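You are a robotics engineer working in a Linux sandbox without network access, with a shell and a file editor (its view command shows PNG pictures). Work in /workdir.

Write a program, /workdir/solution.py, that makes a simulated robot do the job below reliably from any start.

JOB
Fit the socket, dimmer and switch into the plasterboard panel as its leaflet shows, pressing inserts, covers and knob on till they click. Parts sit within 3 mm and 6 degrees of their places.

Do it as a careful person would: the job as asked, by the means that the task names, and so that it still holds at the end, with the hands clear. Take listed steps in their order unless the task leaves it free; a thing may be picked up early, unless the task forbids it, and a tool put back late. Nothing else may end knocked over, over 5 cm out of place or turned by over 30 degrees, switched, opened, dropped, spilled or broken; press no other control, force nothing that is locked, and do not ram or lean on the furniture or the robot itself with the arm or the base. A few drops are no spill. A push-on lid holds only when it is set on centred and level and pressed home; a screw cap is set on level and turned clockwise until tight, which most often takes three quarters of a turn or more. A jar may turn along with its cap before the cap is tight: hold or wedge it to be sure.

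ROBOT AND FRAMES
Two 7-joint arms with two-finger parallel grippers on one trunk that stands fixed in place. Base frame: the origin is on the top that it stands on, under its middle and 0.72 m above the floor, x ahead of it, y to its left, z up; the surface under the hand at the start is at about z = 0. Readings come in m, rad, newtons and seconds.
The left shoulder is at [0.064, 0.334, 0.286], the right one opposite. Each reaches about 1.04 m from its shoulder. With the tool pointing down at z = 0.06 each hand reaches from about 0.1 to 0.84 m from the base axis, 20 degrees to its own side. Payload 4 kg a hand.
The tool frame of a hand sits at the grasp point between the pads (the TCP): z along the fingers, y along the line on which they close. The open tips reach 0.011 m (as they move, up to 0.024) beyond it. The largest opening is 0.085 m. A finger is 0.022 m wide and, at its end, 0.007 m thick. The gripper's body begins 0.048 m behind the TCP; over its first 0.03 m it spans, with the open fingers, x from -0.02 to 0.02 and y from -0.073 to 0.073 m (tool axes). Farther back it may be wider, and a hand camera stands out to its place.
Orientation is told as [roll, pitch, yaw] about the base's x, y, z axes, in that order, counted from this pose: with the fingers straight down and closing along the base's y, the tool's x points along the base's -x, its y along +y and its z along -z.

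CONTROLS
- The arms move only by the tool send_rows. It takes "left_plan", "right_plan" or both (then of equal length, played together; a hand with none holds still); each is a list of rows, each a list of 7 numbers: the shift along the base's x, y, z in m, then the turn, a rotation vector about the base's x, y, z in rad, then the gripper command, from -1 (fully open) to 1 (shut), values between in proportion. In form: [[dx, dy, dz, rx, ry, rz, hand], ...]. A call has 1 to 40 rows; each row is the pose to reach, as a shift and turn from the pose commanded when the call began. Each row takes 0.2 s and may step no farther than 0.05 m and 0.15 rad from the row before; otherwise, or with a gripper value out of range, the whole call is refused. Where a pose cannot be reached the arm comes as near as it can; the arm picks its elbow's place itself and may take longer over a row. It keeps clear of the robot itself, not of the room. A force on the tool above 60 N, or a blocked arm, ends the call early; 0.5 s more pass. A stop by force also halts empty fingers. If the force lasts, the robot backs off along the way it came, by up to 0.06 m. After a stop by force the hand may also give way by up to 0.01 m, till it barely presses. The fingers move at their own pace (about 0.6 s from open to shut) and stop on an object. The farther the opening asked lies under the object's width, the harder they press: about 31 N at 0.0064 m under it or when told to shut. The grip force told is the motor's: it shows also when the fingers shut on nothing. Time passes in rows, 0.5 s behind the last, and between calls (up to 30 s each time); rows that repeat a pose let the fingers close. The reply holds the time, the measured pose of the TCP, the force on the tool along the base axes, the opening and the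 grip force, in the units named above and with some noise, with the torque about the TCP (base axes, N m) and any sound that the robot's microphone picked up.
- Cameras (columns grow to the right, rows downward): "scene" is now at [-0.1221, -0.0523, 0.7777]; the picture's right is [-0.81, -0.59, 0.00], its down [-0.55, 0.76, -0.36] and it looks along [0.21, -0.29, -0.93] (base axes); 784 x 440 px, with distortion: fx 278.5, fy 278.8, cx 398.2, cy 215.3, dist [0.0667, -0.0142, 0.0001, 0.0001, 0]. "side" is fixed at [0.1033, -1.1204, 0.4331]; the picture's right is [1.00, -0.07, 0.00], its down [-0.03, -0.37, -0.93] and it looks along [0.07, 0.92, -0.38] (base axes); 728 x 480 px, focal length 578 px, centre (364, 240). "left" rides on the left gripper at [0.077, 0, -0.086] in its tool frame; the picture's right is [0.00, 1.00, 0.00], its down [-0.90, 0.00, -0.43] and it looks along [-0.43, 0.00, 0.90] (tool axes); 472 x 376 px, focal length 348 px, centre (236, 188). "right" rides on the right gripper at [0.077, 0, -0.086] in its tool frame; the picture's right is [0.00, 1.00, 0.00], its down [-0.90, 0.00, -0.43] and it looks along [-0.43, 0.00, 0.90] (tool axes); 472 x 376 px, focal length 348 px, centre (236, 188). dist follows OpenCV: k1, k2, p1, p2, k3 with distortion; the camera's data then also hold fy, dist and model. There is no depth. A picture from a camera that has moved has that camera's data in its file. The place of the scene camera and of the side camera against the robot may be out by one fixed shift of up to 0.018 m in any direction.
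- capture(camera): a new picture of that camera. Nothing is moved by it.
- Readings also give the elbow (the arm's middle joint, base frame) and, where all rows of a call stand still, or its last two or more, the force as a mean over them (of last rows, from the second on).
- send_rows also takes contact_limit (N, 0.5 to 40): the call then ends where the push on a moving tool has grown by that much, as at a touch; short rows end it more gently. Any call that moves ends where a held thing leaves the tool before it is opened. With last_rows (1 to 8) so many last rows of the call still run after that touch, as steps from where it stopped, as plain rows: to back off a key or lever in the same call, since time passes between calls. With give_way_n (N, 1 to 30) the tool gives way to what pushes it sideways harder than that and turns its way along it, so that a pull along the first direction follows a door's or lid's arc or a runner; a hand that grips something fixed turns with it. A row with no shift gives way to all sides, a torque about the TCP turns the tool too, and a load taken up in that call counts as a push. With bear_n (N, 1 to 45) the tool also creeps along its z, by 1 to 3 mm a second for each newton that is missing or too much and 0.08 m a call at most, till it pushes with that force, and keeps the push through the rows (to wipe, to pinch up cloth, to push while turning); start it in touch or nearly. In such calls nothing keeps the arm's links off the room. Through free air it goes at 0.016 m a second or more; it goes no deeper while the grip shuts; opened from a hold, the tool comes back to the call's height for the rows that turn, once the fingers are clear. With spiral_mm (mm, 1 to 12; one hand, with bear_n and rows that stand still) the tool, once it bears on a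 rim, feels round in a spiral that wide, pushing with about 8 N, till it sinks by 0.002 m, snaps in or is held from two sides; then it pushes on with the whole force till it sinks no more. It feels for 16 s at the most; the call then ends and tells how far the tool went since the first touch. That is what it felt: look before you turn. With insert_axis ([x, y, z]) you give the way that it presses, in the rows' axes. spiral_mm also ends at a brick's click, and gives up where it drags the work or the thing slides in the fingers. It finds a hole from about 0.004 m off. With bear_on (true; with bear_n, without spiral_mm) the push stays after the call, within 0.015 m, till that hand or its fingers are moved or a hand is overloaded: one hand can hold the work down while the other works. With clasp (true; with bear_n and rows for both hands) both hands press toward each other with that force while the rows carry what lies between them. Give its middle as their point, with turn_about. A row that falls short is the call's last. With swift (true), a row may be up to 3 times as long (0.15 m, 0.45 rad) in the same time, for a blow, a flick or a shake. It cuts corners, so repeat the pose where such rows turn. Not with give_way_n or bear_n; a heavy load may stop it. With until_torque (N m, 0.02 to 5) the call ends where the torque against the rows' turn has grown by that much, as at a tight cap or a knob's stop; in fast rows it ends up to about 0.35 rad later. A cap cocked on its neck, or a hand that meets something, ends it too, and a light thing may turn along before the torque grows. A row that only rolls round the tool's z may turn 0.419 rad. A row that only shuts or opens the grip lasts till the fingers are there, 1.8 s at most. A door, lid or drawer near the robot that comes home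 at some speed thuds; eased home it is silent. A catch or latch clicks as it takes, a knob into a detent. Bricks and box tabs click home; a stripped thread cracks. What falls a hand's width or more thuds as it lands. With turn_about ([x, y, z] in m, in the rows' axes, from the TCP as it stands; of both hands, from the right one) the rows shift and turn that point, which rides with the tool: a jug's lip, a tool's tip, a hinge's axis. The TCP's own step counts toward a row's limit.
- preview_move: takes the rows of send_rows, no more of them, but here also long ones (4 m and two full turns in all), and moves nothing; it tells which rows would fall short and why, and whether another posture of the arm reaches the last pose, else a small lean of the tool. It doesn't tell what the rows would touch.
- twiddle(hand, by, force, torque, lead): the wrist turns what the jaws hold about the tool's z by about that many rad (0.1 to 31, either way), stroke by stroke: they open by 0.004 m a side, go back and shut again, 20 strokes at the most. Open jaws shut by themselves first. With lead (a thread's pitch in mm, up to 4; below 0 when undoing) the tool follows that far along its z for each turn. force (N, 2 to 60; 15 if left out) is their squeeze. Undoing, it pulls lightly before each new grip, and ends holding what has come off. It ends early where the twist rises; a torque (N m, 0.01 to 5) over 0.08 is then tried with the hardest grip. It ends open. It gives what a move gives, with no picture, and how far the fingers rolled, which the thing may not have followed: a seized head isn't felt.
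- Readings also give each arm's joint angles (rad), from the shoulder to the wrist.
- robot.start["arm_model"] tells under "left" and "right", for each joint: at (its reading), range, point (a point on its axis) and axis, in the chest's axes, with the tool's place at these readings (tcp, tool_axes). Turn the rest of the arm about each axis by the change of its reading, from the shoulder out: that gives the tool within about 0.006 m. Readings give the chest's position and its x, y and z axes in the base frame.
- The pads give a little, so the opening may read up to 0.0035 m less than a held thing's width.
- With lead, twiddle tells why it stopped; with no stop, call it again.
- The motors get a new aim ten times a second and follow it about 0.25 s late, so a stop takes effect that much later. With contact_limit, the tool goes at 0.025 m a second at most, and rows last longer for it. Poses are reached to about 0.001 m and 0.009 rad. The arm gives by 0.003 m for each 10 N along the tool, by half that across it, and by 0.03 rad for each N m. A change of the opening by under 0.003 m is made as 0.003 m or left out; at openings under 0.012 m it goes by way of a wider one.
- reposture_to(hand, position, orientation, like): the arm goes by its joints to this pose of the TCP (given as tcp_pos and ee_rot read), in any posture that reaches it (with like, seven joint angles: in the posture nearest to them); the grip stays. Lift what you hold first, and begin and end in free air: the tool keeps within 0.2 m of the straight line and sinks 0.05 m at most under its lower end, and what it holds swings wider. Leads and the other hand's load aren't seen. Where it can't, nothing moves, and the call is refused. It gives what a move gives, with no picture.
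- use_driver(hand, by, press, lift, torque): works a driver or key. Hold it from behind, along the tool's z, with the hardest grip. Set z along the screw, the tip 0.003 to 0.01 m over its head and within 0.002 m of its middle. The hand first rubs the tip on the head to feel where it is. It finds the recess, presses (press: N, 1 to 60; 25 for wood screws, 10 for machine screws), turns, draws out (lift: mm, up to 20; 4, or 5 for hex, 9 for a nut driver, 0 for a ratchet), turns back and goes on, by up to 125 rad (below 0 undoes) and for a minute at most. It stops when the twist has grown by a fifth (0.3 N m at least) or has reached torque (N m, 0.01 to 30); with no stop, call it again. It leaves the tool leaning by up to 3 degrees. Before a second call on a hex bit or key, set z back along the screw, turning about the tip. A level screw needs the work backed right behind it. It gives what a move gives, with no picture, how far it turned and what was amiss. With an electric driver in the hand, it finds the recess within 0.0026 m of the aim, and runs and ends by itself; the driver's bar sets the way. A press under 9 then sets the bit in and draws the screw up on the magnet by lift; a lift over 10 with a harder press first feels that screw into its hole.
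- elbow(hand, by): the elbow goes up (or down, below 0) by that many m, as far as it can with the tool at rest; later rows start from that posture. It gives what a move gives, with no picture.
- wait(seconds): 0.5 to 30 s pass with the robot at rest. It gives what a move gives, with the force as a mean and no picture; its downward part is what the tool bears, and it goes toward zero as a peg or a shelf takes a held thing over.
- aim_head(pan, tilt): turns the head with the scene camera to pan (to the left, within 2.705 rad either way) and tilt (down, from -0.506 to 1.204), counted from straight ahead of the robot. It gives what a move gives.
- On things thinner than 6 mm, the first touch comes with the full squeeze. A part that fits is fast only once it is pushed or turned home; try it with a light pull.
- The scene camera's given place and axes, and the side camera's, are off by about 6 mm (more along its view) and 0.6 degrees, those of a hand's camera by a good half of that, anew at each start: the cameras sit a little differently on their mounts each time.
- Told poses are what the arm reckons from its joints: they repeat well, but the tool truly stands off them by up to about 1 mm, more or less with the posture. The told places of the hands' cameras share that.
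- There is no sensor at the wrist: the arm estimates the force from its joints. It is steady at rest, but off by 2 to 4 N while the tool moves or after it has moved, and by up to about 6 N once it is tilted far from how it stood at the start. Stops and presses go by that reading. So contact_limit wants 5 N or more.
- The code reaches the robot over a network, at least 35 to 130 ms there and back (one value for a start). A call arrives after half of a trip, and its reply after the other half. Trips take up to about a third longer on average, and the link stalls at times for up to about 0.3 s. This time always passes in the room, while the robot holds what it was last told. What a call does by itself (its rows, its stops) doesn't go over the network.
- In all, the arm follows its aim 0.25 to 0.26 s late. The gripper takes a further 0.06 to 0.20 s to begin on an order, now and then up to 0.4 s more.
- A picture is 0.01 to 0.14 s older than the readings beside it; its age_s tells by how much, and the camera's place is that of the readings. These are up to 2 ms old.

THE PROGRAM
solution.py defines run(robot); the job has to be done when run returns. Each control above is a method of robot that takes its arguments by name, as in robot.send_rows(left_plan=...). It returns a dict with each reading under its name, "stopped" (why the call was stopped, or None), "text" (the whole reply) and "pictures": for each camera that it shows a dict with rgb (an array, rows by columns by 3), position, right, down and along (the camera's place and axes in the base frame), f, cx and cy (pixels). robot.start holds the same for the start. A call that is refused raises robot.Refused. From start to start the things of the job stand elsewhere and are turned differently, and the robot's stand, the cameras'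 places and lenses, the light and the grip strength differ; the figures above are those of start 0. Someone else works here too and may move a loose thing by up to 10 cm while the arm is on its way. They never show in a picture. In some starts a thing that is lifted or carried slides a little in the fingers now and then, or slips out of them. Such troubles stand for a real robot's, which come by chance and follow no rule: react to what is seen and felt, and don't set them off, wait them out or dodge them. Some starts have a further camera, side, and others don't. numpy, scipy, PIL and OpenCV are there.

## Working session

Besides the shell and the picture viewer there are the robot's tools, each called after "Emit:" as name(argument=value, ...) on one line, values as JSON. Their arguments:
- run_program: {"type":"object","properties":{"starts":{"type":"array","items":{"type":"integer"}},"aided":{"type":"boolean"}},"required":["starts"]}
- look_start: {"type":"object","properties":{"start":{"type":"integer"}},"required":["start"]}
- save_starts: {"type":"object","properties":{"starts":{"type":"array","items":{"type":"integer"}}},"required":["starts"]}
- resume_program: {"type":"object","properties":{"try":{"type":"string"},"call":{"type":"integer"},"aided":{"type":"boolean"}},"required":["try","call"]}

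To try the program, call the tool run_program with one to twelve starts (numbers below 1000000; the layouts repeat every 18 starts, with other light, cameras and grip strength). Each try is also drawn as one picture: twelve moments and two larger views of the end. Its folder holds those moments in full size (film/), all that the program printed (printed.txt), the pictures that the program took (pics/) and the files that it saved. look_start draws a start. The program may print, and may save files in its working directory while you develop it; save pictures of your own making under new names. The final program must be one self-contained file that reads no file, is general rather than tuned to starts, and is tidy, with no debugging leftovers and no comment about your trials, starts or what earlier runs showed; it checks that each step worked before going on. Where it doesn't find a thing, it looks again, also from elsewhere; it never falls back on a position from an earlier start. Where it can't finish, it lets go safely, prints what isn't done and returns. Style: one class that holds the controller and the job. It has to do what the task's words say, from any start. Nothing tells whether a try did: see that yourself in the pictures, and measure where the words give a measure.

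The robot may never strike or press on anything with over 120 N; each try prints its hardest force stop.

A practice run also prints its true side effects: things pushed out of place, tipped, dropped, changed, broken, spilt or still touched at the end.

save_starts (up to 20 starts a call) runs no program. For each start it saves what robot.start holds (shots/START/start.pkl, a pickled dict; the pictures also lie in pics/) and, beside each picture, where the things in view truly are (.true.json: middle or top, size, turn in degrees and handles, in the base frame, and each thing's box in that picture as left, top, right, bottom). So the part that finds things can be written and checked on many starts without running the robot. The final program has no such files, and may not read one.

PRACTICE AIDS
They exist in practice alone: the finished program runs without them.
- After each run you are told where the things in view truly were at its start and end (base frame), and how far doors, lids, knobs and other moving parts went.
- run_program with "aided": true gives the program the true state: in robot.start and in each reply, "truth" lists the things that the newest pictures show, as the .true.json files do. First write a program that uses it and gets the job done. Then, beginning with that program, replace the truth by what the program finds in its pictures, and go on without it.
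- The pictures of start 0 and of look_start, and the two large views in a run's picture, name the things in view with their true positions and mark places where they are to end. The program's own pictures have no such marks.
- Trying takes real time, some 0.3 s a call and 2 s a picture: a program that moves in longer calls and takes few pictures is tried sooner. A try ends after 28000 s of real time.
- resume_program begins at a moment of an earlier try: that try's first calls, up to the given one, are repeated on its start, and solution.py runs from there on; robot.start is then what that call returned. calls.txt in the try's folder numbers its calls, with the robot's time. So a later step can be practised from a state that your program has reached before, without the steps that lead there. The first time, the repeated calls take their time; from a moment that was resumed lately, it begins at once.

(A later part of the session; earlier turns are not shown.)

```bash
cd /workdir; cat src/a_head.py src/b_shapes.py
```

```text
"""Fits a socket, a dimmer and a switch into a plasterboard panel.

The order is the leaflet's: wall boxes, inserts, frame, covers, knob.  Things are
found by their colours and then measured by fitting their edges in the pictures.
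Lengths are in metres, and poses are 4 x 4 matrices in the base frame.
"""
import contextlib
import functools
import itertools
from collections import namedtuple
from types import SimpleNamespace

import cv2
import numpy as np
from scipy.ndimage import gaussian_filter, map_coordinates
from scipy.optimize import least_squares
from scipy.spatial.transform import Rotation

HANDS = ("left", "right")
WOOD, PALE, DARK, GREEN, ORANGE, BLUE, OTHER, BARE = 1, 2, 4, 8, 16, 32, 64, 128
GREY = PALE | DARK
ANY = 127
BENCH_TINTS = np.linspace((0.03, 0.19, 5.0), (0.29, 0.37, 5.0), 13)

BOARD_TOP = 0.056
PITCH = 0.071
FULL_OPENING = 0.085
WRIST, FOREARM, UPPER_ARM = 0.3096, 0.314, 0.421
CAMERA = np.array([0.077, 0.0, -0.086])
DOWN = np.diag([-1.0, 1.0, -1.0, 1.0])
LEANS = (0.0, *np.outer((0.07, 0.14, 0.21, 0.28, 0.35, 0.48, 0.6), (-1, 1)).flat)
STEEP_LEANS = np.arange(-12, 13) * 0.115
HOVER = 0.065
ATTEMPTS = 20
PARKED = (-0.6, 0.1, 0.0, 1.7, 0.0, 1.35, 0.0)

# How far a part may be off, along and about three axes, when its edges are fitted.
FIRM = (0.0015, 0.0005, 0.001, 0.005, 0.02, 0.01)
SLID = (0.006, 0.001, 0.006, 0.02, 0.15, 0.03)
SPUN = (0.001, 0.0005, 0.001, 0.005, 0.01, 0.05)
DRIFTED = (0.0007, 0.0007, 0.0002, 0.001, 0.001, 0.004)

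CELL = 0.004
MAP_CORNER = np.array([-0.4, -1.1])
MAP_SIZE = (350, 550)
MAP_LEVELS = (0.0, 0.015, 0.03, 0.05, 0.075, 0.1, 0.13, 0.16, 0.2, 0.24)
TALLEST = 0.28
CARRY_LEVELS = (0.06, 0.078, 0.098, 0.115, 0.145, 0.18, 0.23, TALLEST + 0.02)

# A grasp is the tool's pose in the thing's frame.  A final plan's goal is on the panel.
Hold = namedtuple("Hold", "grip lean grasp")
Plan = namedtuple("Plan", "cost part hold goal final")


# Geometry

def wrap(angle, period=2 * np.pi):
    return (angle + period / 2) % period - period / 2


def shifted(x=0.0, y=0.0, z=0.0, yaw=0.0):
    cos, sin = np.cos(yaw), np.sin(yaw)
    return np.array([[cos, -sin, 0, x], [sin, cos, 0, y], [0, 0, 1, z], [0, 0, 0, 1]])


def nudge(step):
    """The pose made of a shift (first three numbers) and a rotation vector."""
    pose = shifted(*step[:3])
    pose[:3, :3] = Rotation.from_rotvec(step[3:]).as_matrix()
    return pose


def offset(start, end):
    """The shift and the turn, along and about the base's axes, from one pose to another."""
    turn = Rotation.from_matrix(end[:3, :3] @ start[:3, :3].T).as_rotvec()
    return np.r_[end[:3, 3] - start[:3, 3], turn]


def moved(pose, step):
    result = nudge(step) @ pose
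    result[:3, 3] = pose[:3, 3] + step[:3]
    return result


def within(start, end, distance, angle):
    step = offset(start, end)
    return np.linalg.norm(step[:3]) < distance and np.linalg.norm(step[3:]) < angle


def apart(pose, other):
    """The level distance between two poses."""
    return np.linalg.norm(pose[:2, 3] - other[:2, 3])


def raised(pose, height):
    return shifted(z=height) @ pose


def tool_pose(point, yaw, lean, roll=0.0):
    """The tool pointing down, but for a lean about the line on which the fingers close."""
    return shifted(*point, yaw) @ nudge([0, 0, 0, roll, 0, 0]) @ nudge([0, 0, 0, 0, lean, 0]) @ DOWN


def backed(tool, distance):
    return tool @ shifted(z=-distance)


def carried(pose, points):
    return points @ pose[:3, :3].T + pose[:3, 3]


def heading(pose):
    return np.arctan2(-pose[0, 1], pose[1, 1])


def circle(diameter, x=0.0, y=0.0, corners=24):
    angles = np.arange(corners) * 2 * np.pi / corners
    return np.c_[np.cos(angles), np.sin(angles)] * diameter / 2 + (x, y)


def rectangle(length, width=None, x=0.0, y=0.0):
    half = np.array([length, width or length]) / 2
    return np.array([[-1, -1], [1, -1], [1, 1], [-1, 1]]) * half + (x, y)


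def rim(outline, z, spacing=0.003):
    """Points along an outline at a height, each followed by its tangent."""
    rows = []
    for start, end in zip(outline, np.roll(outline, -1, axis=0)):
        length = np.linalg.norm(end - start)
        count = max(1, round(length / spacing))
        for share in (np.arange(count) + 0.5) / count:
            rows.append([*(start + share * (end - start)), z, *((end - start) / length), 0])
    return np.array(rows)


def strokes(edges, length):
    """For points with tangents, the two ends of a short line through each."""
    return edges[:, None, :3] + edges[:, None, 3:] * [[-length / 2], [length / 2]]


def dots(outline, z, spacing=0.012):
    return rim(outline, z, spacing)[:, :3]


def ring(diameter, z, count=8, x=0.0):
    return np.c_[circle(diameter, x, corners=count), np.full(count, z)]


def skin(solids):
    """Points along the upper and lower edges of prisms."""
    return np.vstack([dots(outline, z, 0.008) for outline, *ends in solids for z in ends])


def lattice(steps, heights):
    return np.array(list(itertools.product(steps, steps, heights)))


def corners(solid):
    outline, bottom, top = solid
    return np.array([[*corner, z] for corner in outline for z in (bottom, top)])


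def hidden(points, eye, pose, solid):
    """Which of the points a convex prism hides from the eye."""
    outline, bottom, top = solid
    sides = np.roll(outline, -1, axis=0) - outline
    normals = np.c_[sides[:, 1], -sides[:, 0]] / np.linalg.norm(sides, axis=1, keepdims=True)
    limits = np.r_[(normals * outline).sum(axis=1), top, -bottom] - 0.0004
    normals = np.r_[np.c_[normals, np.zeros(len(normals))], [[0, 0, 1], [0, 0, -1]]]
    back = np.linalg.inv(pose)
    start = carried(back, points) @ normals.T - limits
    rate = carried(back, eye) @ normals.T - limits - start
    crossing = -start / np.where(np.abs(rate) < 1e-9, 1e-9, rate)
    enters = np.where(rate < 0, crossing, 0).max(axis=1)
    return enters < np.where(rate < 0, 1, crossing).min(axis=1)


def fingertip(opening):
    """How far the fingertips reach beyond the TCP."""
    return np.sqrt(0.0571 ** 2 - (opening / 2 - 0.0049) ** 2) - 0.0325


def finger_solids(opening):
    """The pads and knuckles, in the tool frame."""
    tip = fingertip(opening)
    pieces = ((0.022, 0.008, 0.0, 0.019), (0.022, 0.014, 0.019, 0.038),
              (0.038, 0.033, 0.038, 0.07))
    return [(rectangle(wide, thick, y=side * (opening + thick) / 2), tip - far, tip - near)
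            for wide, thick, near, far in pieces for side in (-1, 1)]


@functools.lru_cache(None)
def hand_points(opening):
    """Points on the fingers, the gripper, its camera and the wrist, in the tool frame."""
    return skin([*finger_solids(opening),
                 (rectangle(0.04, max(opening + 0.062, 0.125)), -0.1, -0.048),
                 (rectangle(0.1, 0.09, x=-0.01), -0.16, -0.075),
                 (rectangle(0.04, x=0.08), -0.12, -0.078),
                 (rectangle(0.09, x=0.045), -0.17, -0.13),
                 (circle(0.1, corners=12), -0.25, -0.2),
                 (circle(0.14, corners=12), -0.35, -0.3)])


def wrist_radii(rise):
    """The nearest to the shoulder and the farthest that the wrist goes at ease, at that rise."""
    folded = max(0.258 ** 2 - rise ** 2, 0) ** 0.5
    upright = max(FOREARM ** 2 - (UPPER_ARM - rise) ** 2, 0) ** 0.5 + 0.015
    return max(folded, upright), max(0.71 ** 2 - rise ** 2, 0) ** 0.5


def holds(grips, leans=LEANS):
    """Each grip at each lean."""
    result = []
    for grip, lean in itertools.product(grips, leans):
        tips = tool_pose((0, 0, 0.011 * abs(np.sin(lean))), grip.turn, lean)
        result.append(Hold(grip, lean, grip.frame @ backed(tips, fingertip(grip.width))))
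    return result


def resting(form, pose):
    """The pose, raised or lowered till the thing lies on the bench."""
    return raised(pose, -min(carried(pose, corners(solid))[:, 2].min() for solid in form.solids))


def standing(pose):
    """Whether a thing at that pose stands on its feet on the bench."""
    return pose[2, 2] > 0.998 and pose[2, 3] < 0.003


def middle_of(form, pose):
    return pose @ shifted(z=form.height / 2)


def cells(points):
    indices = np.rint((points[..., :2] - MAP_CORNER) / CELL).astype(int)
    return indices.clip(0, np.array(MAP_SIZE) - 1)


def height_at(heights, points):
    return heights[tuple(np.moveaxis(cells(points), -1, 0))]


def disc(radius):
    return cv2.getStructuringElement(cv2.MORPH_ELLIPSE, (2 * round(radius / CELL) + 1,) * 2)


def relief(parts):
    """The map of the heights of these parts."""
    prisms = [carried(part.pose, corners(solid)) for part in parts for solid in part.form.solids]
    heights = np.zeros(MAP_SIZE, np.float32)
    for prism in sorted(prisms, key=lambda prism: prism[:, 2].max()):
        outline = cv2.convexHull(np.int32(cells(prism)[:, ::-1]))
        cv2.fillConvexPoly(heights, outline, float(prism[:, 2].max()))
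    return heights


def clearance(heights, points):
    """How far the lowest of the points stays above a map of heights."""
    return (points[:, 2] - height_at(heights, points)).min()


# The things of the job

def shape(solids, edges, spots, period, **handling):
    """A kind of thing, with its origin in the middle of its underside and its x along the panel.

    solids   convex prisms: (outline, bottom, top)
    edges    what a fit follows
    spots    (points, colours, least share of them); the first hold however it is turned
    period   the turn after which its outline is the same, 0 if it is round
    chamfer  how far beside the edges they may show
    marks    edges that tell its turn where its outline does not, and the turns to try
    under    more edges, for when it has fallen over
    alike    the turns, short of half a circle, after which its body is the same
    lying    its tilt about its x when it lies on its side
    grips    the ways in which the jaws can hold it
    tilters  grips from above and below, along its x, by which it is set on its feet
    regrips  grips so high up that it can go all the way home in the jaws
    home     its height on the panel
    entry    the height above home at which it may first touch,
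    mouth    at which it has to be in line,
    inside   and below which it is in
    floor    the height of what lies under the fingertips there
    guide    the part that it is lined up with, if not the whole panel
    repeat   the turn after which it fits its place again, 0 if any turn will do
    play     how far it may end turned
    clicks   whether it clicks home
    spins    whether it can turn in the fingers on its way in
    """
    defaults = {"chamfer": 0.0, "marks": None, "under": np.empty((0, 6)), "lying": np.pi / 2,
                "alike": SQUARE[:2] if period else ROUND[:8], "regrips": (), "guide": None,
                "repeat": period, "play": 0.06, "clicks": True, "spins": False}
    return SimpleNamespace(solids=solids, edges=np.vstack(edges), spots=spots, period=period,
                           height=max(top for *_, top in solids), **{**defaults, **handling})


def grips(width, height, turns, places=((0, 0),), seats=True, side=np.eye(4)):
    """Grips by the jaws' gap, the fingertips' place and their turn; not all suit the panel."""
    frames = [shifted(*place, height) @ side for place in places]
    return [SimpleNamespace(width=width, frame=frame, turn=turn, seats=seats)
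            for frame in frames for turn in turns]


def tilters(width, from_above, from_below, places=((0, 0),)):
    return [*grips(width, from_above, SQUARE[1::2], places),
            *grips(width, from_below, SQUARE[1::2], places, side=DOWN)]


def thing(form, pose, merit=2.0, view=None, **more):
    """A shape at a pose, with the merit of its fit and the view that it was last measured in."""
    return SimpleNamespace(form=form, pose=pose, merit=merit, view=view, **more)


def insert(boss, top, details, spots, period, turns, extra=(), **handling):
    body, plate = rectangle(0.04), rectangle(0.070)
    return shape(
        [(rectangle(0.036), 0, 0.002), (body, 0.002, 0.02), (circle(0.054), 0.02, 0.028),
         (plate, 0.028, 0.0289), (boss, 0.0289, top), *extra],
        [rim(plate, 0.0289), rim(boss, top), rim(boss, 0.0293, 0.006), *details],
        [*spots, (dots(rectangle(0.063), 0.029), GREY, 0.7),
         (dots(rectangle(0.077), 0.029), ANY - GREY, 0.5),
         (dots(rectangle(0.09), 0.015), WOOD, 0.3)],
        period, grips=grips(0.044, 0.0305, turns), tilters=tilters(0.07, 0.016, 0.037), lying=1.04,
        under=np.vstack([rim(body, 0.002), rim(rectangle(0.036), 0)]),
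        home=0.0297, entry=0.028, mouth=0.028, inside=0.025, floor=BOARD_TOP, play=0.019,
        **handling)


def cover(detail, spots, period, **handling):
    face = rectangle(0.0549)
    return shape(
        [(face, 0, 0.014)], [rim(face, 0.014), rim(face, 0, 0.009), detail],
        [(ring(0.046, 0.014), PALE, 0.8), *spots, (dots(rectangle(0.049), 0.014), PALE, 0.8),
         (dots(rectangle(0.061), 0.014), ANY - PALE, 0.5),
         (dots(rectangle(0.075), 0.007), WOOD, 0.3)],
        period, grips=grips(0.055, 0.006, SQUARE), regrips=grips(0.055, 0.0103, SQUARE),
        tilters=tilters(0.055, 0.006, 0.011),
        under=np.vstack([rim(face, 0, 0.005), rim(rectangle(0.045), 0)]),
        home=0.059, mouth=0.009, inside=0.006, floor=0.068, guide="frame", **handling)


SQUARE = np.arange(4) * np.pi / 2
ROUND = np.arange(16) * np.pi / 8
GANGS = (-PITCH, 0.0, PITCH)
BOARD = rectangle(0.300, 0.140)
LABEL_Y = -0.0562
PIN_HOLES = np.vstack([rim(circle(0.005, x, corners=12), 0.03) for x in (-0.0095, 0.0095)])
KNOCK_OUTS = np.vstack([rim(circle(0.015, *middle, corners=16), 0.003)
                        for middle in rectangle(0.026)])
SWITCH_STRIPE = rim(rectangle(0.0304, 0.0122), 0.0405, 0.002)
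ROCKER_STRIPE = rim(rectangle(0.021, 0.0038), 0.0143, 0.0015)

PANEL = shape(
    [(BOARD, 0, BOARD_TOP), (rectangle(0.34, 0.14), 0, 0.012)],
    [rim(BOARD, BOARD_TOP, 0.005), *(rim(circle(0.068, x), BOARD_TOP) for x in GANGS),
     *(rim(rectangle(0.060, 0.0153, x, LABEL_Y), BOARD_TOP, 0.004) for x in GANGS)],
    [(ring(0.12, BOARD_TOP, 16), GREEN, 0.25),
     (np.vstack([ring(0.056, BOARD_TOP, x=x) for x in GANGS]), ANY - GREEN, 0.7),
     (dots(rectangle(0.284, 0.084, y=0.001), BOARD_TOP, 0.03), GREEN, 0.7),
     (dots(rectangle(0.28, 0.01, y=-LABEL_Y), BOARD_TOP, 0.04), GREEN, 0.7),
     (dots(rectangle(0.19, 0.008, y=LABEL_Y), BOARD_TOP, 0.02), ANY - GREEN, 0.4),
     (dots(rectangle(0.32, 0.16), BOARD_TOP, 0.04), ANY - GREEN, 0.7)], 2 * np.pi)

PLAIN_BOARD = SimpleNamespace(solids=[(rectangle(0.294, 0.134), BOARD_TOP, BOARD_TOP)])
HOLES_AND_LABELS = SimpleNamespace(solids=[
    (outline, BOARD_TOP, BOARD_TOP) for x in GANGS
    for outline in (circle(0.072, x), rectangle(0.064, 0.019, x, LABEL_Y))])

SHAPES = {
    "wall box": shape(
        [(circle(0.0675), 0, 0.046), (circle(0.0705), 0.046, 0.047)],
        [rim(circle(0.0707, corners=48), 0.047), rim(circle(0.0619, corners=48), 0.047),
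         rim(circle(0.068), 0.003, 0.009)],
        [(ring(0.05, 0.047, 12), ORANGE, 0.45), (ring(0.03, 0.047), ORANGE | OTHER, 0.7),
         (ring(0.058, 0.047, 16), ORANGE | OTHER, 0.7),
         (ring(0.061, 0.003, 16), ORANGE | OTHER, 0.5),
         (ring(0.082, 0.047, 16), ANY - ORANGE - OTHER, 0.35), (ring(0.1, 0.024, 16), WOOD, 0.3)],
        0, marks=(KNOCK_OUTS, np.arange(-30, 30) * np.pi / 120),
        under=rim(circle(0.0675, corners=48), 0.003),
        grips=grips(0.067, 0.035, ROUND), tilters=tilters(0.067, 0.035, 0.022),
        home=0.0103, entry=0.046, mouth=0.046, inside=0.043, floor=BOARD_TOP, repeat=np.pi / 2,
        clicks=False),
    "socket insert": insert(
        circle(0.0443, corners=32), 0.0401, [rim(circle(0.0382, corners=32), 0.0401)],
        [(np.vstack([ring(0.041, 0.04), ring(0.008, 0.04)]), GREY, 0.75)],
        np.pi, ROUND, marks=(PIN_HOLES, SQUARE[:2]), spins=True),
    "dimmer insert": insert(
        rectangle(0.0441), 0.0383, [], [(ring(0.032, 0.038), BLUE, 0.7)],
        np.pi / 2, SQUARE, [(circle(0.006, corners=8), 0.038, 0.055)]),
    "switch insert": insert(
        rectangle(0.0441), 0.0384, [SWITCH_STRIPE],
        [(ring(0.005, 0.04, 4), ORANGE, 0.7), (dots(rectangle(0.024, 0.005), 0.04), ORANGE, 0.7),
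         (dots(rectangle(0.036, 0.026), 0.04), GREY, 0.7)],
        np.pi, SQUARE, marks=(SWITCH_STRIPE, SQUARE[:2])),
    "frame": shape(
        [*((rectangle(0.223, 0.0122, y=y), 0, 0.012) for y in (-0.0344, 0.0344)),
         *((rectangle(0.0122, 0.081, x=x), 0, 0.012) for x in (-0.1054, 0.1054)),
         *((rectangle(0.0144, 0.081, x=x), 0, 0.012) for x in (-PITCH / 2, PITCH / 2))],
        [rim(rectangle(0.223, 0.081), 0.0119, 0.004),
         *(rim(rectangle(0.0566, x=x), 0.0119, 0.004) for x in GANGS)],
        [(ring(0.075, 0.012, 12), PALE, 0.5),
         (np.vstack([ring(0.04, 0.012, x=x) for x in GANGS]), ANY - PALE, 0.6),
         *((dots(rectangle(0.069, x=x), 0.012, 0.015), PALE, 0.72) for x in GANGS),
         (dots(rectangle(0.232, 0.09), 0.012, 0.03), ANY - PALE, 0.6)],
        np.pi, alike=[0.0], tilters=tilters(0.0144, 0.003, 0.009, [(-0.0355, 0), (0.0355, 0)]),
        under=np.vstack([rim(rectangle(0.223, 0.081), 0), rim(rectangle(0.2147, 0.0727), 0)]),
        grips=[*grips(0.081, 0.003, SQUARE[::2], [(x, 0) for x in (0, -0.02, 0.02, -0.036, 0.036)]),
               *grips(0.0122, 0.003, SQUARE[::2], [(0, -0.0344), (0, 0.0344)], seats=False)],
        home=BOARD_TOP, entry=0.03, mouth=0.0027, inside=0.0007, floor=BOARD_TOP, clicks=False),
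    "socket cover": cover(
        rim(circle(0.0384, corners=32), 0.0139), [(ring(0.026, 0.014), ANY - PALE, 0.7)],
        np.pi / 2, entry=0.012),
    "dimmer cover": cover(
        rim(circle(0.0088, corners=16), 0.014),
        [(ring(0.017, 0.014, 12), PALE, 0.9), (ring(0.003, 0.014, 4), ANY - PALE - ORANGE, 0.5)],
        np.pi / 2, entry=0.026),
    "switch rocker": cover(
        ROCKER_STRIPE,
        [(dots(rectangle(0.02, 0.014), 0.014, 0.02)[::2], PALE, 0.9),
         (dots(rectangle(0.018, 0.0005), 0.014, 0.005), ORANGE | WOOD | OTHER, 0.6)],
        np.pi, marks=(ROCKER_STRIPE, SQUARE[:2]), entry=0.012),
    "knob": shape(
        [(circle(0.035), 0, 0.015), (circle(0.0329), 0.015, 0.016)],
        [rim(circle(0.0332, corners=48), 0.016), rim(circle(0.036, corners=10), 0, 0.02)],
        [(np.vstack([ring(0.012, 0.016), ring(0.028, 0.016)]), GREY, 0.85),
         (ring(0.04, 0.016, 16), ANY - PALE, 0.7), (ring(0.056, 0.008, 16), WOOD, 0.5)],
        0, chamfer=0.0005,
        under=np.vstack([rim(circle(0.0355, corners=48), 0), rim(circle(0.0063, corners=12), 0)]),
        grips=grips(0.035, 0.005, ROUND), tilters=tilters(0.035, 0.005, 0.012),
        home=0.0737, entry=0.011, mouth=0.011, inside=0.008, floor=0.073),
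}

WALL_BOX = SHAPES["wall box"]
STEPS = (("wall box", 0), ("wall box", 1), ("wall box", 2),
         ("socket insert", 0), ("dimmer insert", 1), ("switch insert", 2), ("frame", 1),
         ("socket cover", 0), ("dimmer cover", 1), ("switch rocker", 2), ("knob", 1))
```

```bash
cd /workdir; cat src/c_vision.py; cat dev/build.sh dev/brief.sh dev/drops.py
```

```text
# Pictures

def project(view, points, pose=None):
    pose = view.pose if pose is None else pose
    local = (points - pose[:3, 3]) @ pose[:3, :3]
    return local[..., :2] / np.maximum(local[..., 2:], 1e-3) * view.focal + view.centre


def colours_at(view, points):
    """The colour class of each point's pixel: 0 outside the picture or behind the fingers."""
    pixels = np.rint(project(view, points)).astype(int)
    rows, columns = view.colours.shape
    return view.colours[pixels[..., 1].clip(0, rows - 1), pixels[..., 0].clip(0, columns - 1)]


def in_sight(view, points, screens):
    """Which of the points are in the picture and not hidden by these things."""
    shown = colours_at(view, points) > 0
    for screen in screens:
        for solid in screen.form.solids:
            shown &= ~hidden(points, view.pose[:3, 3], screen.pose, solid)
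    return shown


def chroma(rgb):
    """Log ratios red to green and green to blue, and the log of the brightness."""
    logs = np.log(cv2.GaussianBlur(rgb.astype(np.float32), (0, 0), 0.7) + 4)
    return np.dstack([logs[..., 0] - logs[..., 1], logs[..., 1] - logs[..., 2], logs.mean(axis=2)])


def bench_tint(tints, earlier):
    """The bench's chroma in a picture, sought near what the camera showed earlier, if known."""
    samples = tints.reshape(-1, 3)[::7]

    def like(tint):
        return samples[np.linalg.norm((samples - tint) / (0.05, 0.05, 1.2), axis=1) < 1]

    starts = [np.median(earlier, axis=0)] if len(earlier) > 2 else BENCH_TINTS
    tint = max(starts, key=lambda start: len(like(start)))
    for _ in range(3):
        if len(like(tint)) > 0.03 * len(samples):
            tint = np.median(like(tint), axis=0)
    return tint


def classify(tints, full):
    """Colour classes from chroma that is counted from the bench's.

    Where the red channel is full, its true value is guessed from the other two.
    Wood is also BARE where it is surely the bench: well lit, smooth and part of a wide patch.
    """
    red, yellow, light = np.moveaxis(tints, 2, 0)
    red = np.where(full, np.maximum(red, 0.6 * yellow), red)
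    pallor = -(0.15 * red + 0.25 * yellow) / 0.085
    green = 0.6 * yellow - red
    classes = np.select(
        [(red > 0.2) & (light > -2.3), pallor > 1.6, (pallor > 0.5) & (green > 0.042),
         (pallor > 0.52) & (light > -0.55), pallor > 0.52, (pallor > -0.9) & (abs(green) < 0.08)],
        [ORANGE, BLUE, GREEN, PALE, DARK, WOOD], OTHER)
    smoothed = cv2.GaussianBlur(light, (0, 0), 1)
    smooth = cv2.morphologyEx(smoothed, cv2.MORPH_GRADIENT, np.ones((5, 5))) < 0.16
    plain = (-0.6 < pallor) & (pallor < 0.25) & (abs(green) < 0.05) & (light > -0.55) & smooth
    plain = cv2.erode(cv2.medianBlur(plain.astype(np.uint8), 5), np.ones((3, 3)))
    _, patches, stats, _ = cv2.connectedComponentsWithStats(plain)
    return (classes + BARE * (plain & (stats[patches, cv2.CC_STAT_AREA] > 1500))).astype(np.uint8)


def view_of(picture, earlier_tints=()):
    """A picture without distortion, with its colour classes and its camera's told pose."""
    focal = np.array([picture["f"], picture.get("fy", picture["f"])])
    centre = np.array([picture["cx"], picture["cy"]]) - 0.5
    rgb = picture["rgb"]
    if "dist" in picture:
        lens = np.array([[focal[0], 0, centre[0]], [0, focal[1], centre[1]], [0, 0, 1]])
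        rgb = cv2.undistort(rgb, lens, np.array(picture["dist"], float))
    told = np.eye(4)
    told[:3] = np.array([picture[key] for key in ("right", "down", "along", "position")]).T
    tints = chroma(rgb)
    tint = bench_tint(tints, earlier_tints)
    colours = np.pad(classify(tints - tint, cv2.blur(rgb[..., 0], (3, 3)) > 243)[2:-2, 2:-2], 2)
    opponents = np.float32([[1 / 3, 0.8, -0.6], [1 / 3, 0, 1.2], [1 / 3, -0.8, -0.6]])
    image = cv2.GaussianBlur(rgb.astype(np.float32), (0, 0), 0.6) @ opponents
    return SimpleNamespace(told=told, pose=told, focal=focal, centre=centre, colours=colours,
                           image=image, tint=tint)


def carve(skyline, view):
    """Lowers a map of heights to where the camera sees past it onto the bare bench."""
    for height in MAP_LEVELS:
        rows, columns = np.nonzero(skyline > height)
        points = np.c_[np.c_[rows, columns] * CELL + MAP_CORNER, np.full(len(rows), height)]
        free = colours_at(view, points) & BARE > 0
        skyline[rows[free], columns[free]] = height


def spot_shares(view, spots, places, yaws):
    """For each place and yaw, the share of the spots in sight that has the right colour."""
    points, wanted, _ = spots
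    turned = (points[:, 0] + 1j * points[:, 1]) * np.exp(1j * yaws)[:, None]
    heights = np.broadcast_to(points[:, 2], turned.shape)
    found = colours_at(view, places[:, None] + np.stack([turned.real, turned.imag, heights], -1))
    shown = np.maximum((found > 0).sum(axis=1), 0.7 * len(points))
    return (found & wanted > 0).sum(axis=1) / shown


def sightings(view, form, level=0.0, most=5):
    """Rough poses, the best first, at which a thing standing at that level shows its colours."""
    eye = view.pose[:3, 3]
    size = np.ptp(form.edges[:, 1])
    stride = max(2, round(size / 30 * view.focal[0] / eye[2]))
    rows, columns = np.nonzero(view.colours[::stride, ::stride])
    rays = np.c_[(np.c_[columns, rows] * stride - view.centre) / view.focal, np.ones(len(rows))]
    rays = rays @ view.pose[:3, :3].T
    rays = rays[rays[:, 2] < -0.6 * np.linalg.norm(rays, axis=1)]
    places = eye + rays * ((level + form.height - eye[2]) / rays[:, 2:])
    places[:, 2] = level
    yaws, scores = np.zeros(len(places)), np.zeros(len(places))
    for number, spots in enumerate(form.spots):
        if number == 1 and form.period:
            turns = np.arange(0, form.period - 0.01, np.pi / 30)
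            yaws = np.tile(turns, len(places))
            places, scores = places.repeat(len(turns), axis=0), scores.repeat(len(turns))
        batches = np.array_split(np.arange(len(places)), len(places) // 20000 + 1)
        shares = np.concatenate([spot_shares(view, spots, places[i], yaws[i]) for i in batches])
        good = shares >= spots[2]
        places, yaws, scores = places[good], yaws[good], (scores + shares)[good]
    poses = []
    while len(places) and len(poses) < most:
        best = scores.argmax()
        gaps = np.linalg.norm(places - places[best], axis=1)
        turn = wrap(yaws - yaws[best], form.period or 1)
        alike = (gaps < size / 4) & (abs(turn) < 0.4) & (scores > scores[best] - 0.05)
        poses.append(shifted(*places[alike].mean(axis=0), yaws[best] + turn[alike].mean()))
        places, yaws, scores = (values[gaps > size / 2] for values in (places, yaws, scores))
    return poses


def edge_profiles(view, points, tangents, reach):
    """Pixels, normals, and the contrast across the edge at quarter pixels along each normal."""
    pixels = project(view, points)
    along = project(view, points + 1e-4 * tangents) - pixels
    along /= np.linalg.norm(along, axis=1, keepdims=True) + 1e-12
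    normals = along[:, ::-1] * (1, -1)
    steps = np.arange(-4 * reach - 3, 4 * reach + 4) / 4
    lines = pixels[:, None] + steps[:, None] * normals[:, None]
    values = sum(cv2.remap(view.image, (lines + side * along[:, None]).astype(np.float32), None,
                           cv2.INTER_CUBIC, borderMode=cv2.BORDER_REPLICATE) for side in (-1, 0, 1))
    return pixels, normals, np.linalg.norm(values[:, 6:] - values[:, :-6], axis=2) / 3


def fit_edges(view, form, pose, spread, axes=None, screens=()):
    """Moves a pose, within about the spread along and about the axes, onto the picture's edges.

    screens are things that may hide edges.  Returns the pose, the share of the edges in
    sight that were found, and those edges with their pixels; None if too few are in sight.
    """
    axes = pose if axes is None else axes
    local = np.linalg.inv(axes) @ pose
    spread = np.array(spread)
    outline = form.edges if pose[2, 2] > 0.9 else np.vstack([form.edges, form.under])
    random = np.random.default_rng(0)
    step = np.zeros(6)

    def pose_at(units):
        return axes @ nudge(units * spread) @ local

    for stage in range(4):
        pose = pose_at(step)
        points = carried(pose, outline[:, :3])
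        shown = in_sight(view, points, [thing(form, pose), *screens])
        if shown.sum() < 20:
            return None
        edges, points = outline[shown], points[shown]
        pixels = project(view, points)
        motion = np.stack([project(view, carried(pose_at(step + 0.01 * unit), edges[:, :3]))
                           - pixels for unit in np.eye(6)], axis=2) / 0.01
        reach = 2 if stage else int(min(2.5 * np.linalg.norm(motion, axis=(1, 2)).max(), 60)) + 2
        _, normals, contrast = edge_profiles(view, points, edges[:, 3:] @ pose[:3, :3].T, reach)
        slopes = np.einsum("ni,nij->nj", normals, motion)
        index = np.arange(len(points))
        if stage == 0:
            for width in (1.0, 0.5, 0.25, 0.12, 0.06):
                blur = max(width * reach / 5, 0.5)
                merit = cv2.GaussianBlur(contrast / (contrast + 12), (0, 1), blur)
                tries = np.vstack([step, step + width * random.normal(size=(1200, 6))])
                slots = np.rint(4 * (tries @ slopes.T + reach)).astype(int).clip(0, 8 * reach)
                step = tries[np.argmax(merit[index, slots].mean(1) - 0.004 * (tries ** 2).sum(1))]
            continue
        before, middle, after = contrast[:, :-2], contrast[:, 1:-1], contrast[:, 2:]
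        offsets = np.arange(1 - 4 * reach, 4 * reach) / 4
        peaks = np.where((middle > before) & (middle >= after), np.minimum(middle, 30), 0)
        best = (peaks * np.exp(-(offsets / 1.5) ** 2)).argmax(axis=1)
        before, middle, after = (values[index, best] for values in (before, middle, after))
        curvature = np.minimum(before - 2 * middle + after, -1e-6)
        misses = offsets[best] + (before - after) / curvature / 8
        trust = np.clip((peaks[index, best] - 4) / 12, 0, 1)
        change = np.zeros(6)
        for _ in range(5):
            weights = trust / (1 + ((misses - slopes @ change) / 0.4) ** 2)
            weighted = slopes.T * weights
            change = np.linalg.solve(weighted @ slopes + np.eye(6), weighted @ misses - step)
        step = step + change
    slack = form.chamfer * view.focal[0] / np.linalg.norm(points - view.pose[:3, 3], axis=1)
    found = (trust > 0.1) & (abs(misses - slopes @ change) < 0.9 + slack)
    return SimpleNamespace(pose=pose_at(step), support=found.mean(), points=edges[found, :3],
                           pixels=(pixels + misses[:, None] * normals)[found],
                           normals=normals[found])


def turned_by_marks(views, form, pose):
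    """The pose turned so that the thing's marks lie on edges in the pictures."""
    if form.marks is None or pose[2, 2] < 0.7:
        return pose
    marks, turns = form.marks

    def merit(turned):
        points, tangents = carried(turned, marks[:, :3]), marks[:, 3:] @ turned[:3, :3].T
        contrast = np.max([edge_profiles(view, points, tangents, 1)[2] for view in views], axis=2)
        return np.mean(contrast / (contrast + 10))

    return max((pose @ shifted(yaw=turn) for turn in turns), key=merit)


def detections(view, form, level=0.0):
    """Fits of all things of one shape that stand upright at that level."""
    fits = []
    for pose in sightings(view, form, level):
        spread = (0.002, 0.002, 0.0003, 0.002, 0.002, 0.06 if form.period else 1e-4)
        fit = fit_edges(view, form, pose, spread)
        if fit is None or fit.support < 0.72:
            continue
        fit.pose = turned_by_marks([view], form, fit.pose)
        place, yaw = fit.pose[None, :3, 3], np.array([heading(fit.pose)])
        shares = [spot_shares(view, spots, place, yaw)[0] for spots in form.spots]
        if all(share >= spots[2] for share, spots in zip(shares, form.spots)):
            fit.merit = fit.support + np.mean(shares)
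            fits.append(fit)
    return fits


def painted(view, form, pose):
    """The mask of the pixels that a thing covers."""
    mask = np.zeros_like(view.colours)
    for solid in form.solids:
        outline = np.int32(np.rint(project(view, carried(pose, corners(solid)))))
        cv2.fillConvexPoly(mask, cv2.convexHull(outline), 1)
    return mask


def behind(view, heights):
    """The mask of the pixels that look onto something in a map of heights."""
    rows, columns = np.indices(view.colours.shape)
    rays = np.dstack([(np.dstack([columns, rows]) - view.centre) / view.focal, np.ones(rows.shape)])
    rays, eye = rays @ view.pose[:3, :3].T, view.pose[:3, 3]
    rays = rays / np.minimum(rays[..., 2:], -0.01)
    return np.any([height_at(heights, eye + rays * (level - eye[2])) > level + 0.003
                   for level in np.arange(0, eye[2], 0.01)], axis=0)


def most_novel(views, form, points):
    """The point round which the views show the most novel pixels, and the share of these."""
    shares = np.zeros(len(points))
    for view in views:
        distance = np.linalg.norm(points.mean(axis=0) - view.pose[:3, 3])
        size = 0.4 * np.ptp(form.edges[:, 1]) * view.focal[0] / distance
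        blurred = cv2.GaussianBlur(np.pad(view.novelty[1:-1, 1:-1].clip(0), 1), (0, 0), size)
        columns, rows = np.rint(project(view, points)).astype(int).T
        inside = (0 <= rows) & (rows < len(blurred)) & (0 <= columns) & (columns < blurred.shape[1])
        shares[inside] += blurred[rows[inside], columns[inside]] / len(views)
    return points[shares.argmax()], shares.max()


def silhouettes(views, form, point):
    """Poses of a thing's middle, near a point and however turned, that cover the novel pixels."""
    random = np.random.default_rng(0)
    lift = shifted(z=-form.height / 2)

    def scored(pose):
        masks = [painted(view, form, pose @ lift) for view in views]
        return sum(view.novelty[mask > 0].sum() for view, mask in zip(views, masks)), pose

    field = [scored(shifted(*point, yaw) @ nudge([0, 0, 0, tilt, 0, 0]))
             for tilt in (0, form.lying, np.pi) for yaw in ROUND]
    for width, count in ((1.0, 32), (0.7, 20), (0.5, 12), (0.3, 8), (0.2, 5)):
        for _ in range(30):
            steps = width * random.normal(size=(len(field), 6)) * np.repeat([0.005, 0.1], 3)
            field = [max(old, scored(moved(old[1], step)), key=lambda entry: entry[0])
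                     for old, step in zip(field, steps)]
        field = sorted(field, key=lambda entry: entry[0])[-count:]
    return [pose for _, pose in field]


def novel_edges(view, known):
    """The edges that known things do not account for, as complex numbers at twice their angle."""
    across, down = (cv2.Sobel(view.image, -1, *order) for order in ((1, 0), (0, 1)))
    field = ((down - 1j * across) ** 2).sum(axis=2)
    mask = np.uint8(view.colours == 0)
    for part in known:
        edges = part.form.edges[in_sight(view, carried(part.pose, part.form.edges[:, :3]), known)]
        lines = project(view, carried(part.pose, strokes(edges, 0.005)))
        cv2.polylines(mask, np.int32(np.rint(lines)), False, 1, 3)
    return np.where(mask, 0, field / (abs(field) + 600))


def tracings(views, form, point, known):
    """Poses of a thing's middle, near a point and nearly level, that follow the novel edges."""
    random = np.random.default_rng(0)
    lines = strokes(form.edges[::len(form.edges) // 36], 0.001) - (0, 0, form.height / 2)
    fields = [novel_edges(view, known) for view in views]
    tries = random.uniform(-1, 1, (1, 50000, 6)) * (0.07, 0.07, 0.02, 0.35, 0.35, np.pi)
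    for blur, count in ((4, 600), (4, 300), (3, 150), (2, 60), (1.5, 30), (1, 12), (1, 6)):
        flat = tries.reshape(-1, 6)
        turns = Rotation.from_euler("XYZ", flat[:, 3:]).as_matrix()
        points = np.einsum("nij,kej->enki", turns, lines) + flat[:, None, :3] + point
        merits = np.zeros(tries.shape[:2])
        for view, field in zip(views, fields):
            start, end = project(view, points) @ (1, 1j)
            found = map_coordinates(gaussian_filter(field, blur), [start.imag, start.real], order=0)
            merits.flat += (found * np.exp(-2j * np.angle(end - start))).real.mean(axis=1)
        kept = np.argsort(-merits.max(axis=0))[:count]
        best = tries[merits.argmax(axis=0)[kept], kept]
        steps = blur * random.normal(size=(30, count, 6)) * np.repeat([0.0005, 0.02], 3)
        tries = np.vstack([best[None], best + steps])
    return [nudge([*point + step[:3], *Rotation.from_euler("XYZ", step[3:]).as_rotvec()])
            for step in best]


def lookalikes(form, middles):
    """The poses of a thing that has about the same outline as with its middle at one of these."""
    turns = form.alike if form.period == np.pi else [0]
    return [middle @ flip @ shifted(z=-form.height / 2, yaw=turn)
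            for middle in middles for flip in (np.eye(4), DOWN) for turn in turns]


def fit_views(views, form, pose, screens):
    """A thing fitted to the edges in several views; edges that are missing cost it merit."""
    for size in (1.0, 0.4, 0.1):
        spread = size * np.array([0.002, 0.002, 0.002, 0.05, 0.05, 0.05 if form.period else 1e-4])
        fits = []
        for view in views:
            fit = fit_edges(view, form, pose, spread, middle_of(form, pose), screens)
            if fit and fit.support:
                pose = fit.pose
                fits.append(fit)
    found, shown = (sum(len(fit.points) / fit.support ** power for fit in fits) for power in (0, 1))
    return thing(form, pose, merit=found - 3 * (shown - found))
#!/bin/bash
cd /workdir
cat src/a_head.py src/b_shapes.py src/c_vision.py src/d_job.py > solution.py
[ "$1" = final ] || cat dev/tail.py >> solution.py
python -c "import ast;ast.parse(open('solution.py').read())" && wc -l solution.py
#!/bin/bash
for d in /workdir/runs/$1_start*; do echo "-- $(basename $d)"; grep -h "DROP\|RECOVER\|SEARCH\|UNWIND\|SHORT\|WIGGLE\|pop\|RELAY.*cost -\|spiral" $d/log.txt | sed 's/RuntimeError: //; s/the force on.*much//' | cut -c1-150 | head -${2:-8}; done

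_sight = Fitter.sight
_dropped = set()
def _drop(s, seat):
    n = len(s.fitted)
    if n in _dropped or n not in DROPS:
        return _sight(s, seat)
    _dropped.add(n)
    rng = np.random.default_rng(int(abs(s.panel[0, 3]) * 1e5) + n)
    path = s.route(s.aim, raised(seat, s.held.form.entry + 0.018) @ np.linalg.inv(s.held.pose))
    path = [p for p in path if p[2, 3] > 0.09] or path
    far = [np.linalg.norm(p[:2, 3] - s.aim[:2, 3]) for p in path]
    pose = path[int(np.argmin(np.abs(np.array(far) - rng.uniform(*SHARE) * far[-1])))]
    maps = s.maps()
    options = [pose @ nudge([0, 0, 0, 0, t, 0]) for t in rng.permutation(np.arange(-9, 10) * 0.1) if abs(t) >= TILT] + [pose]
    pose = next((p for p in options if s.effort(p, maps, 0.085) < 1 and s.feasible([p])), pose)
    s.travel(pose)
    L("  DROP", _name(s.held.form), _mm(s.tool() @ s.held.pose), "tilt %.2f" % np.arccos(np.clip((s.tool() @ s.held.pose)[2, 2], -1, 1)))
    s.held, s.lost = None, s.aim
    s.set_gap(FULL_OPENING)
    raise RuntimeError("dropped on purpose")
Fitter.sight = _drop
```

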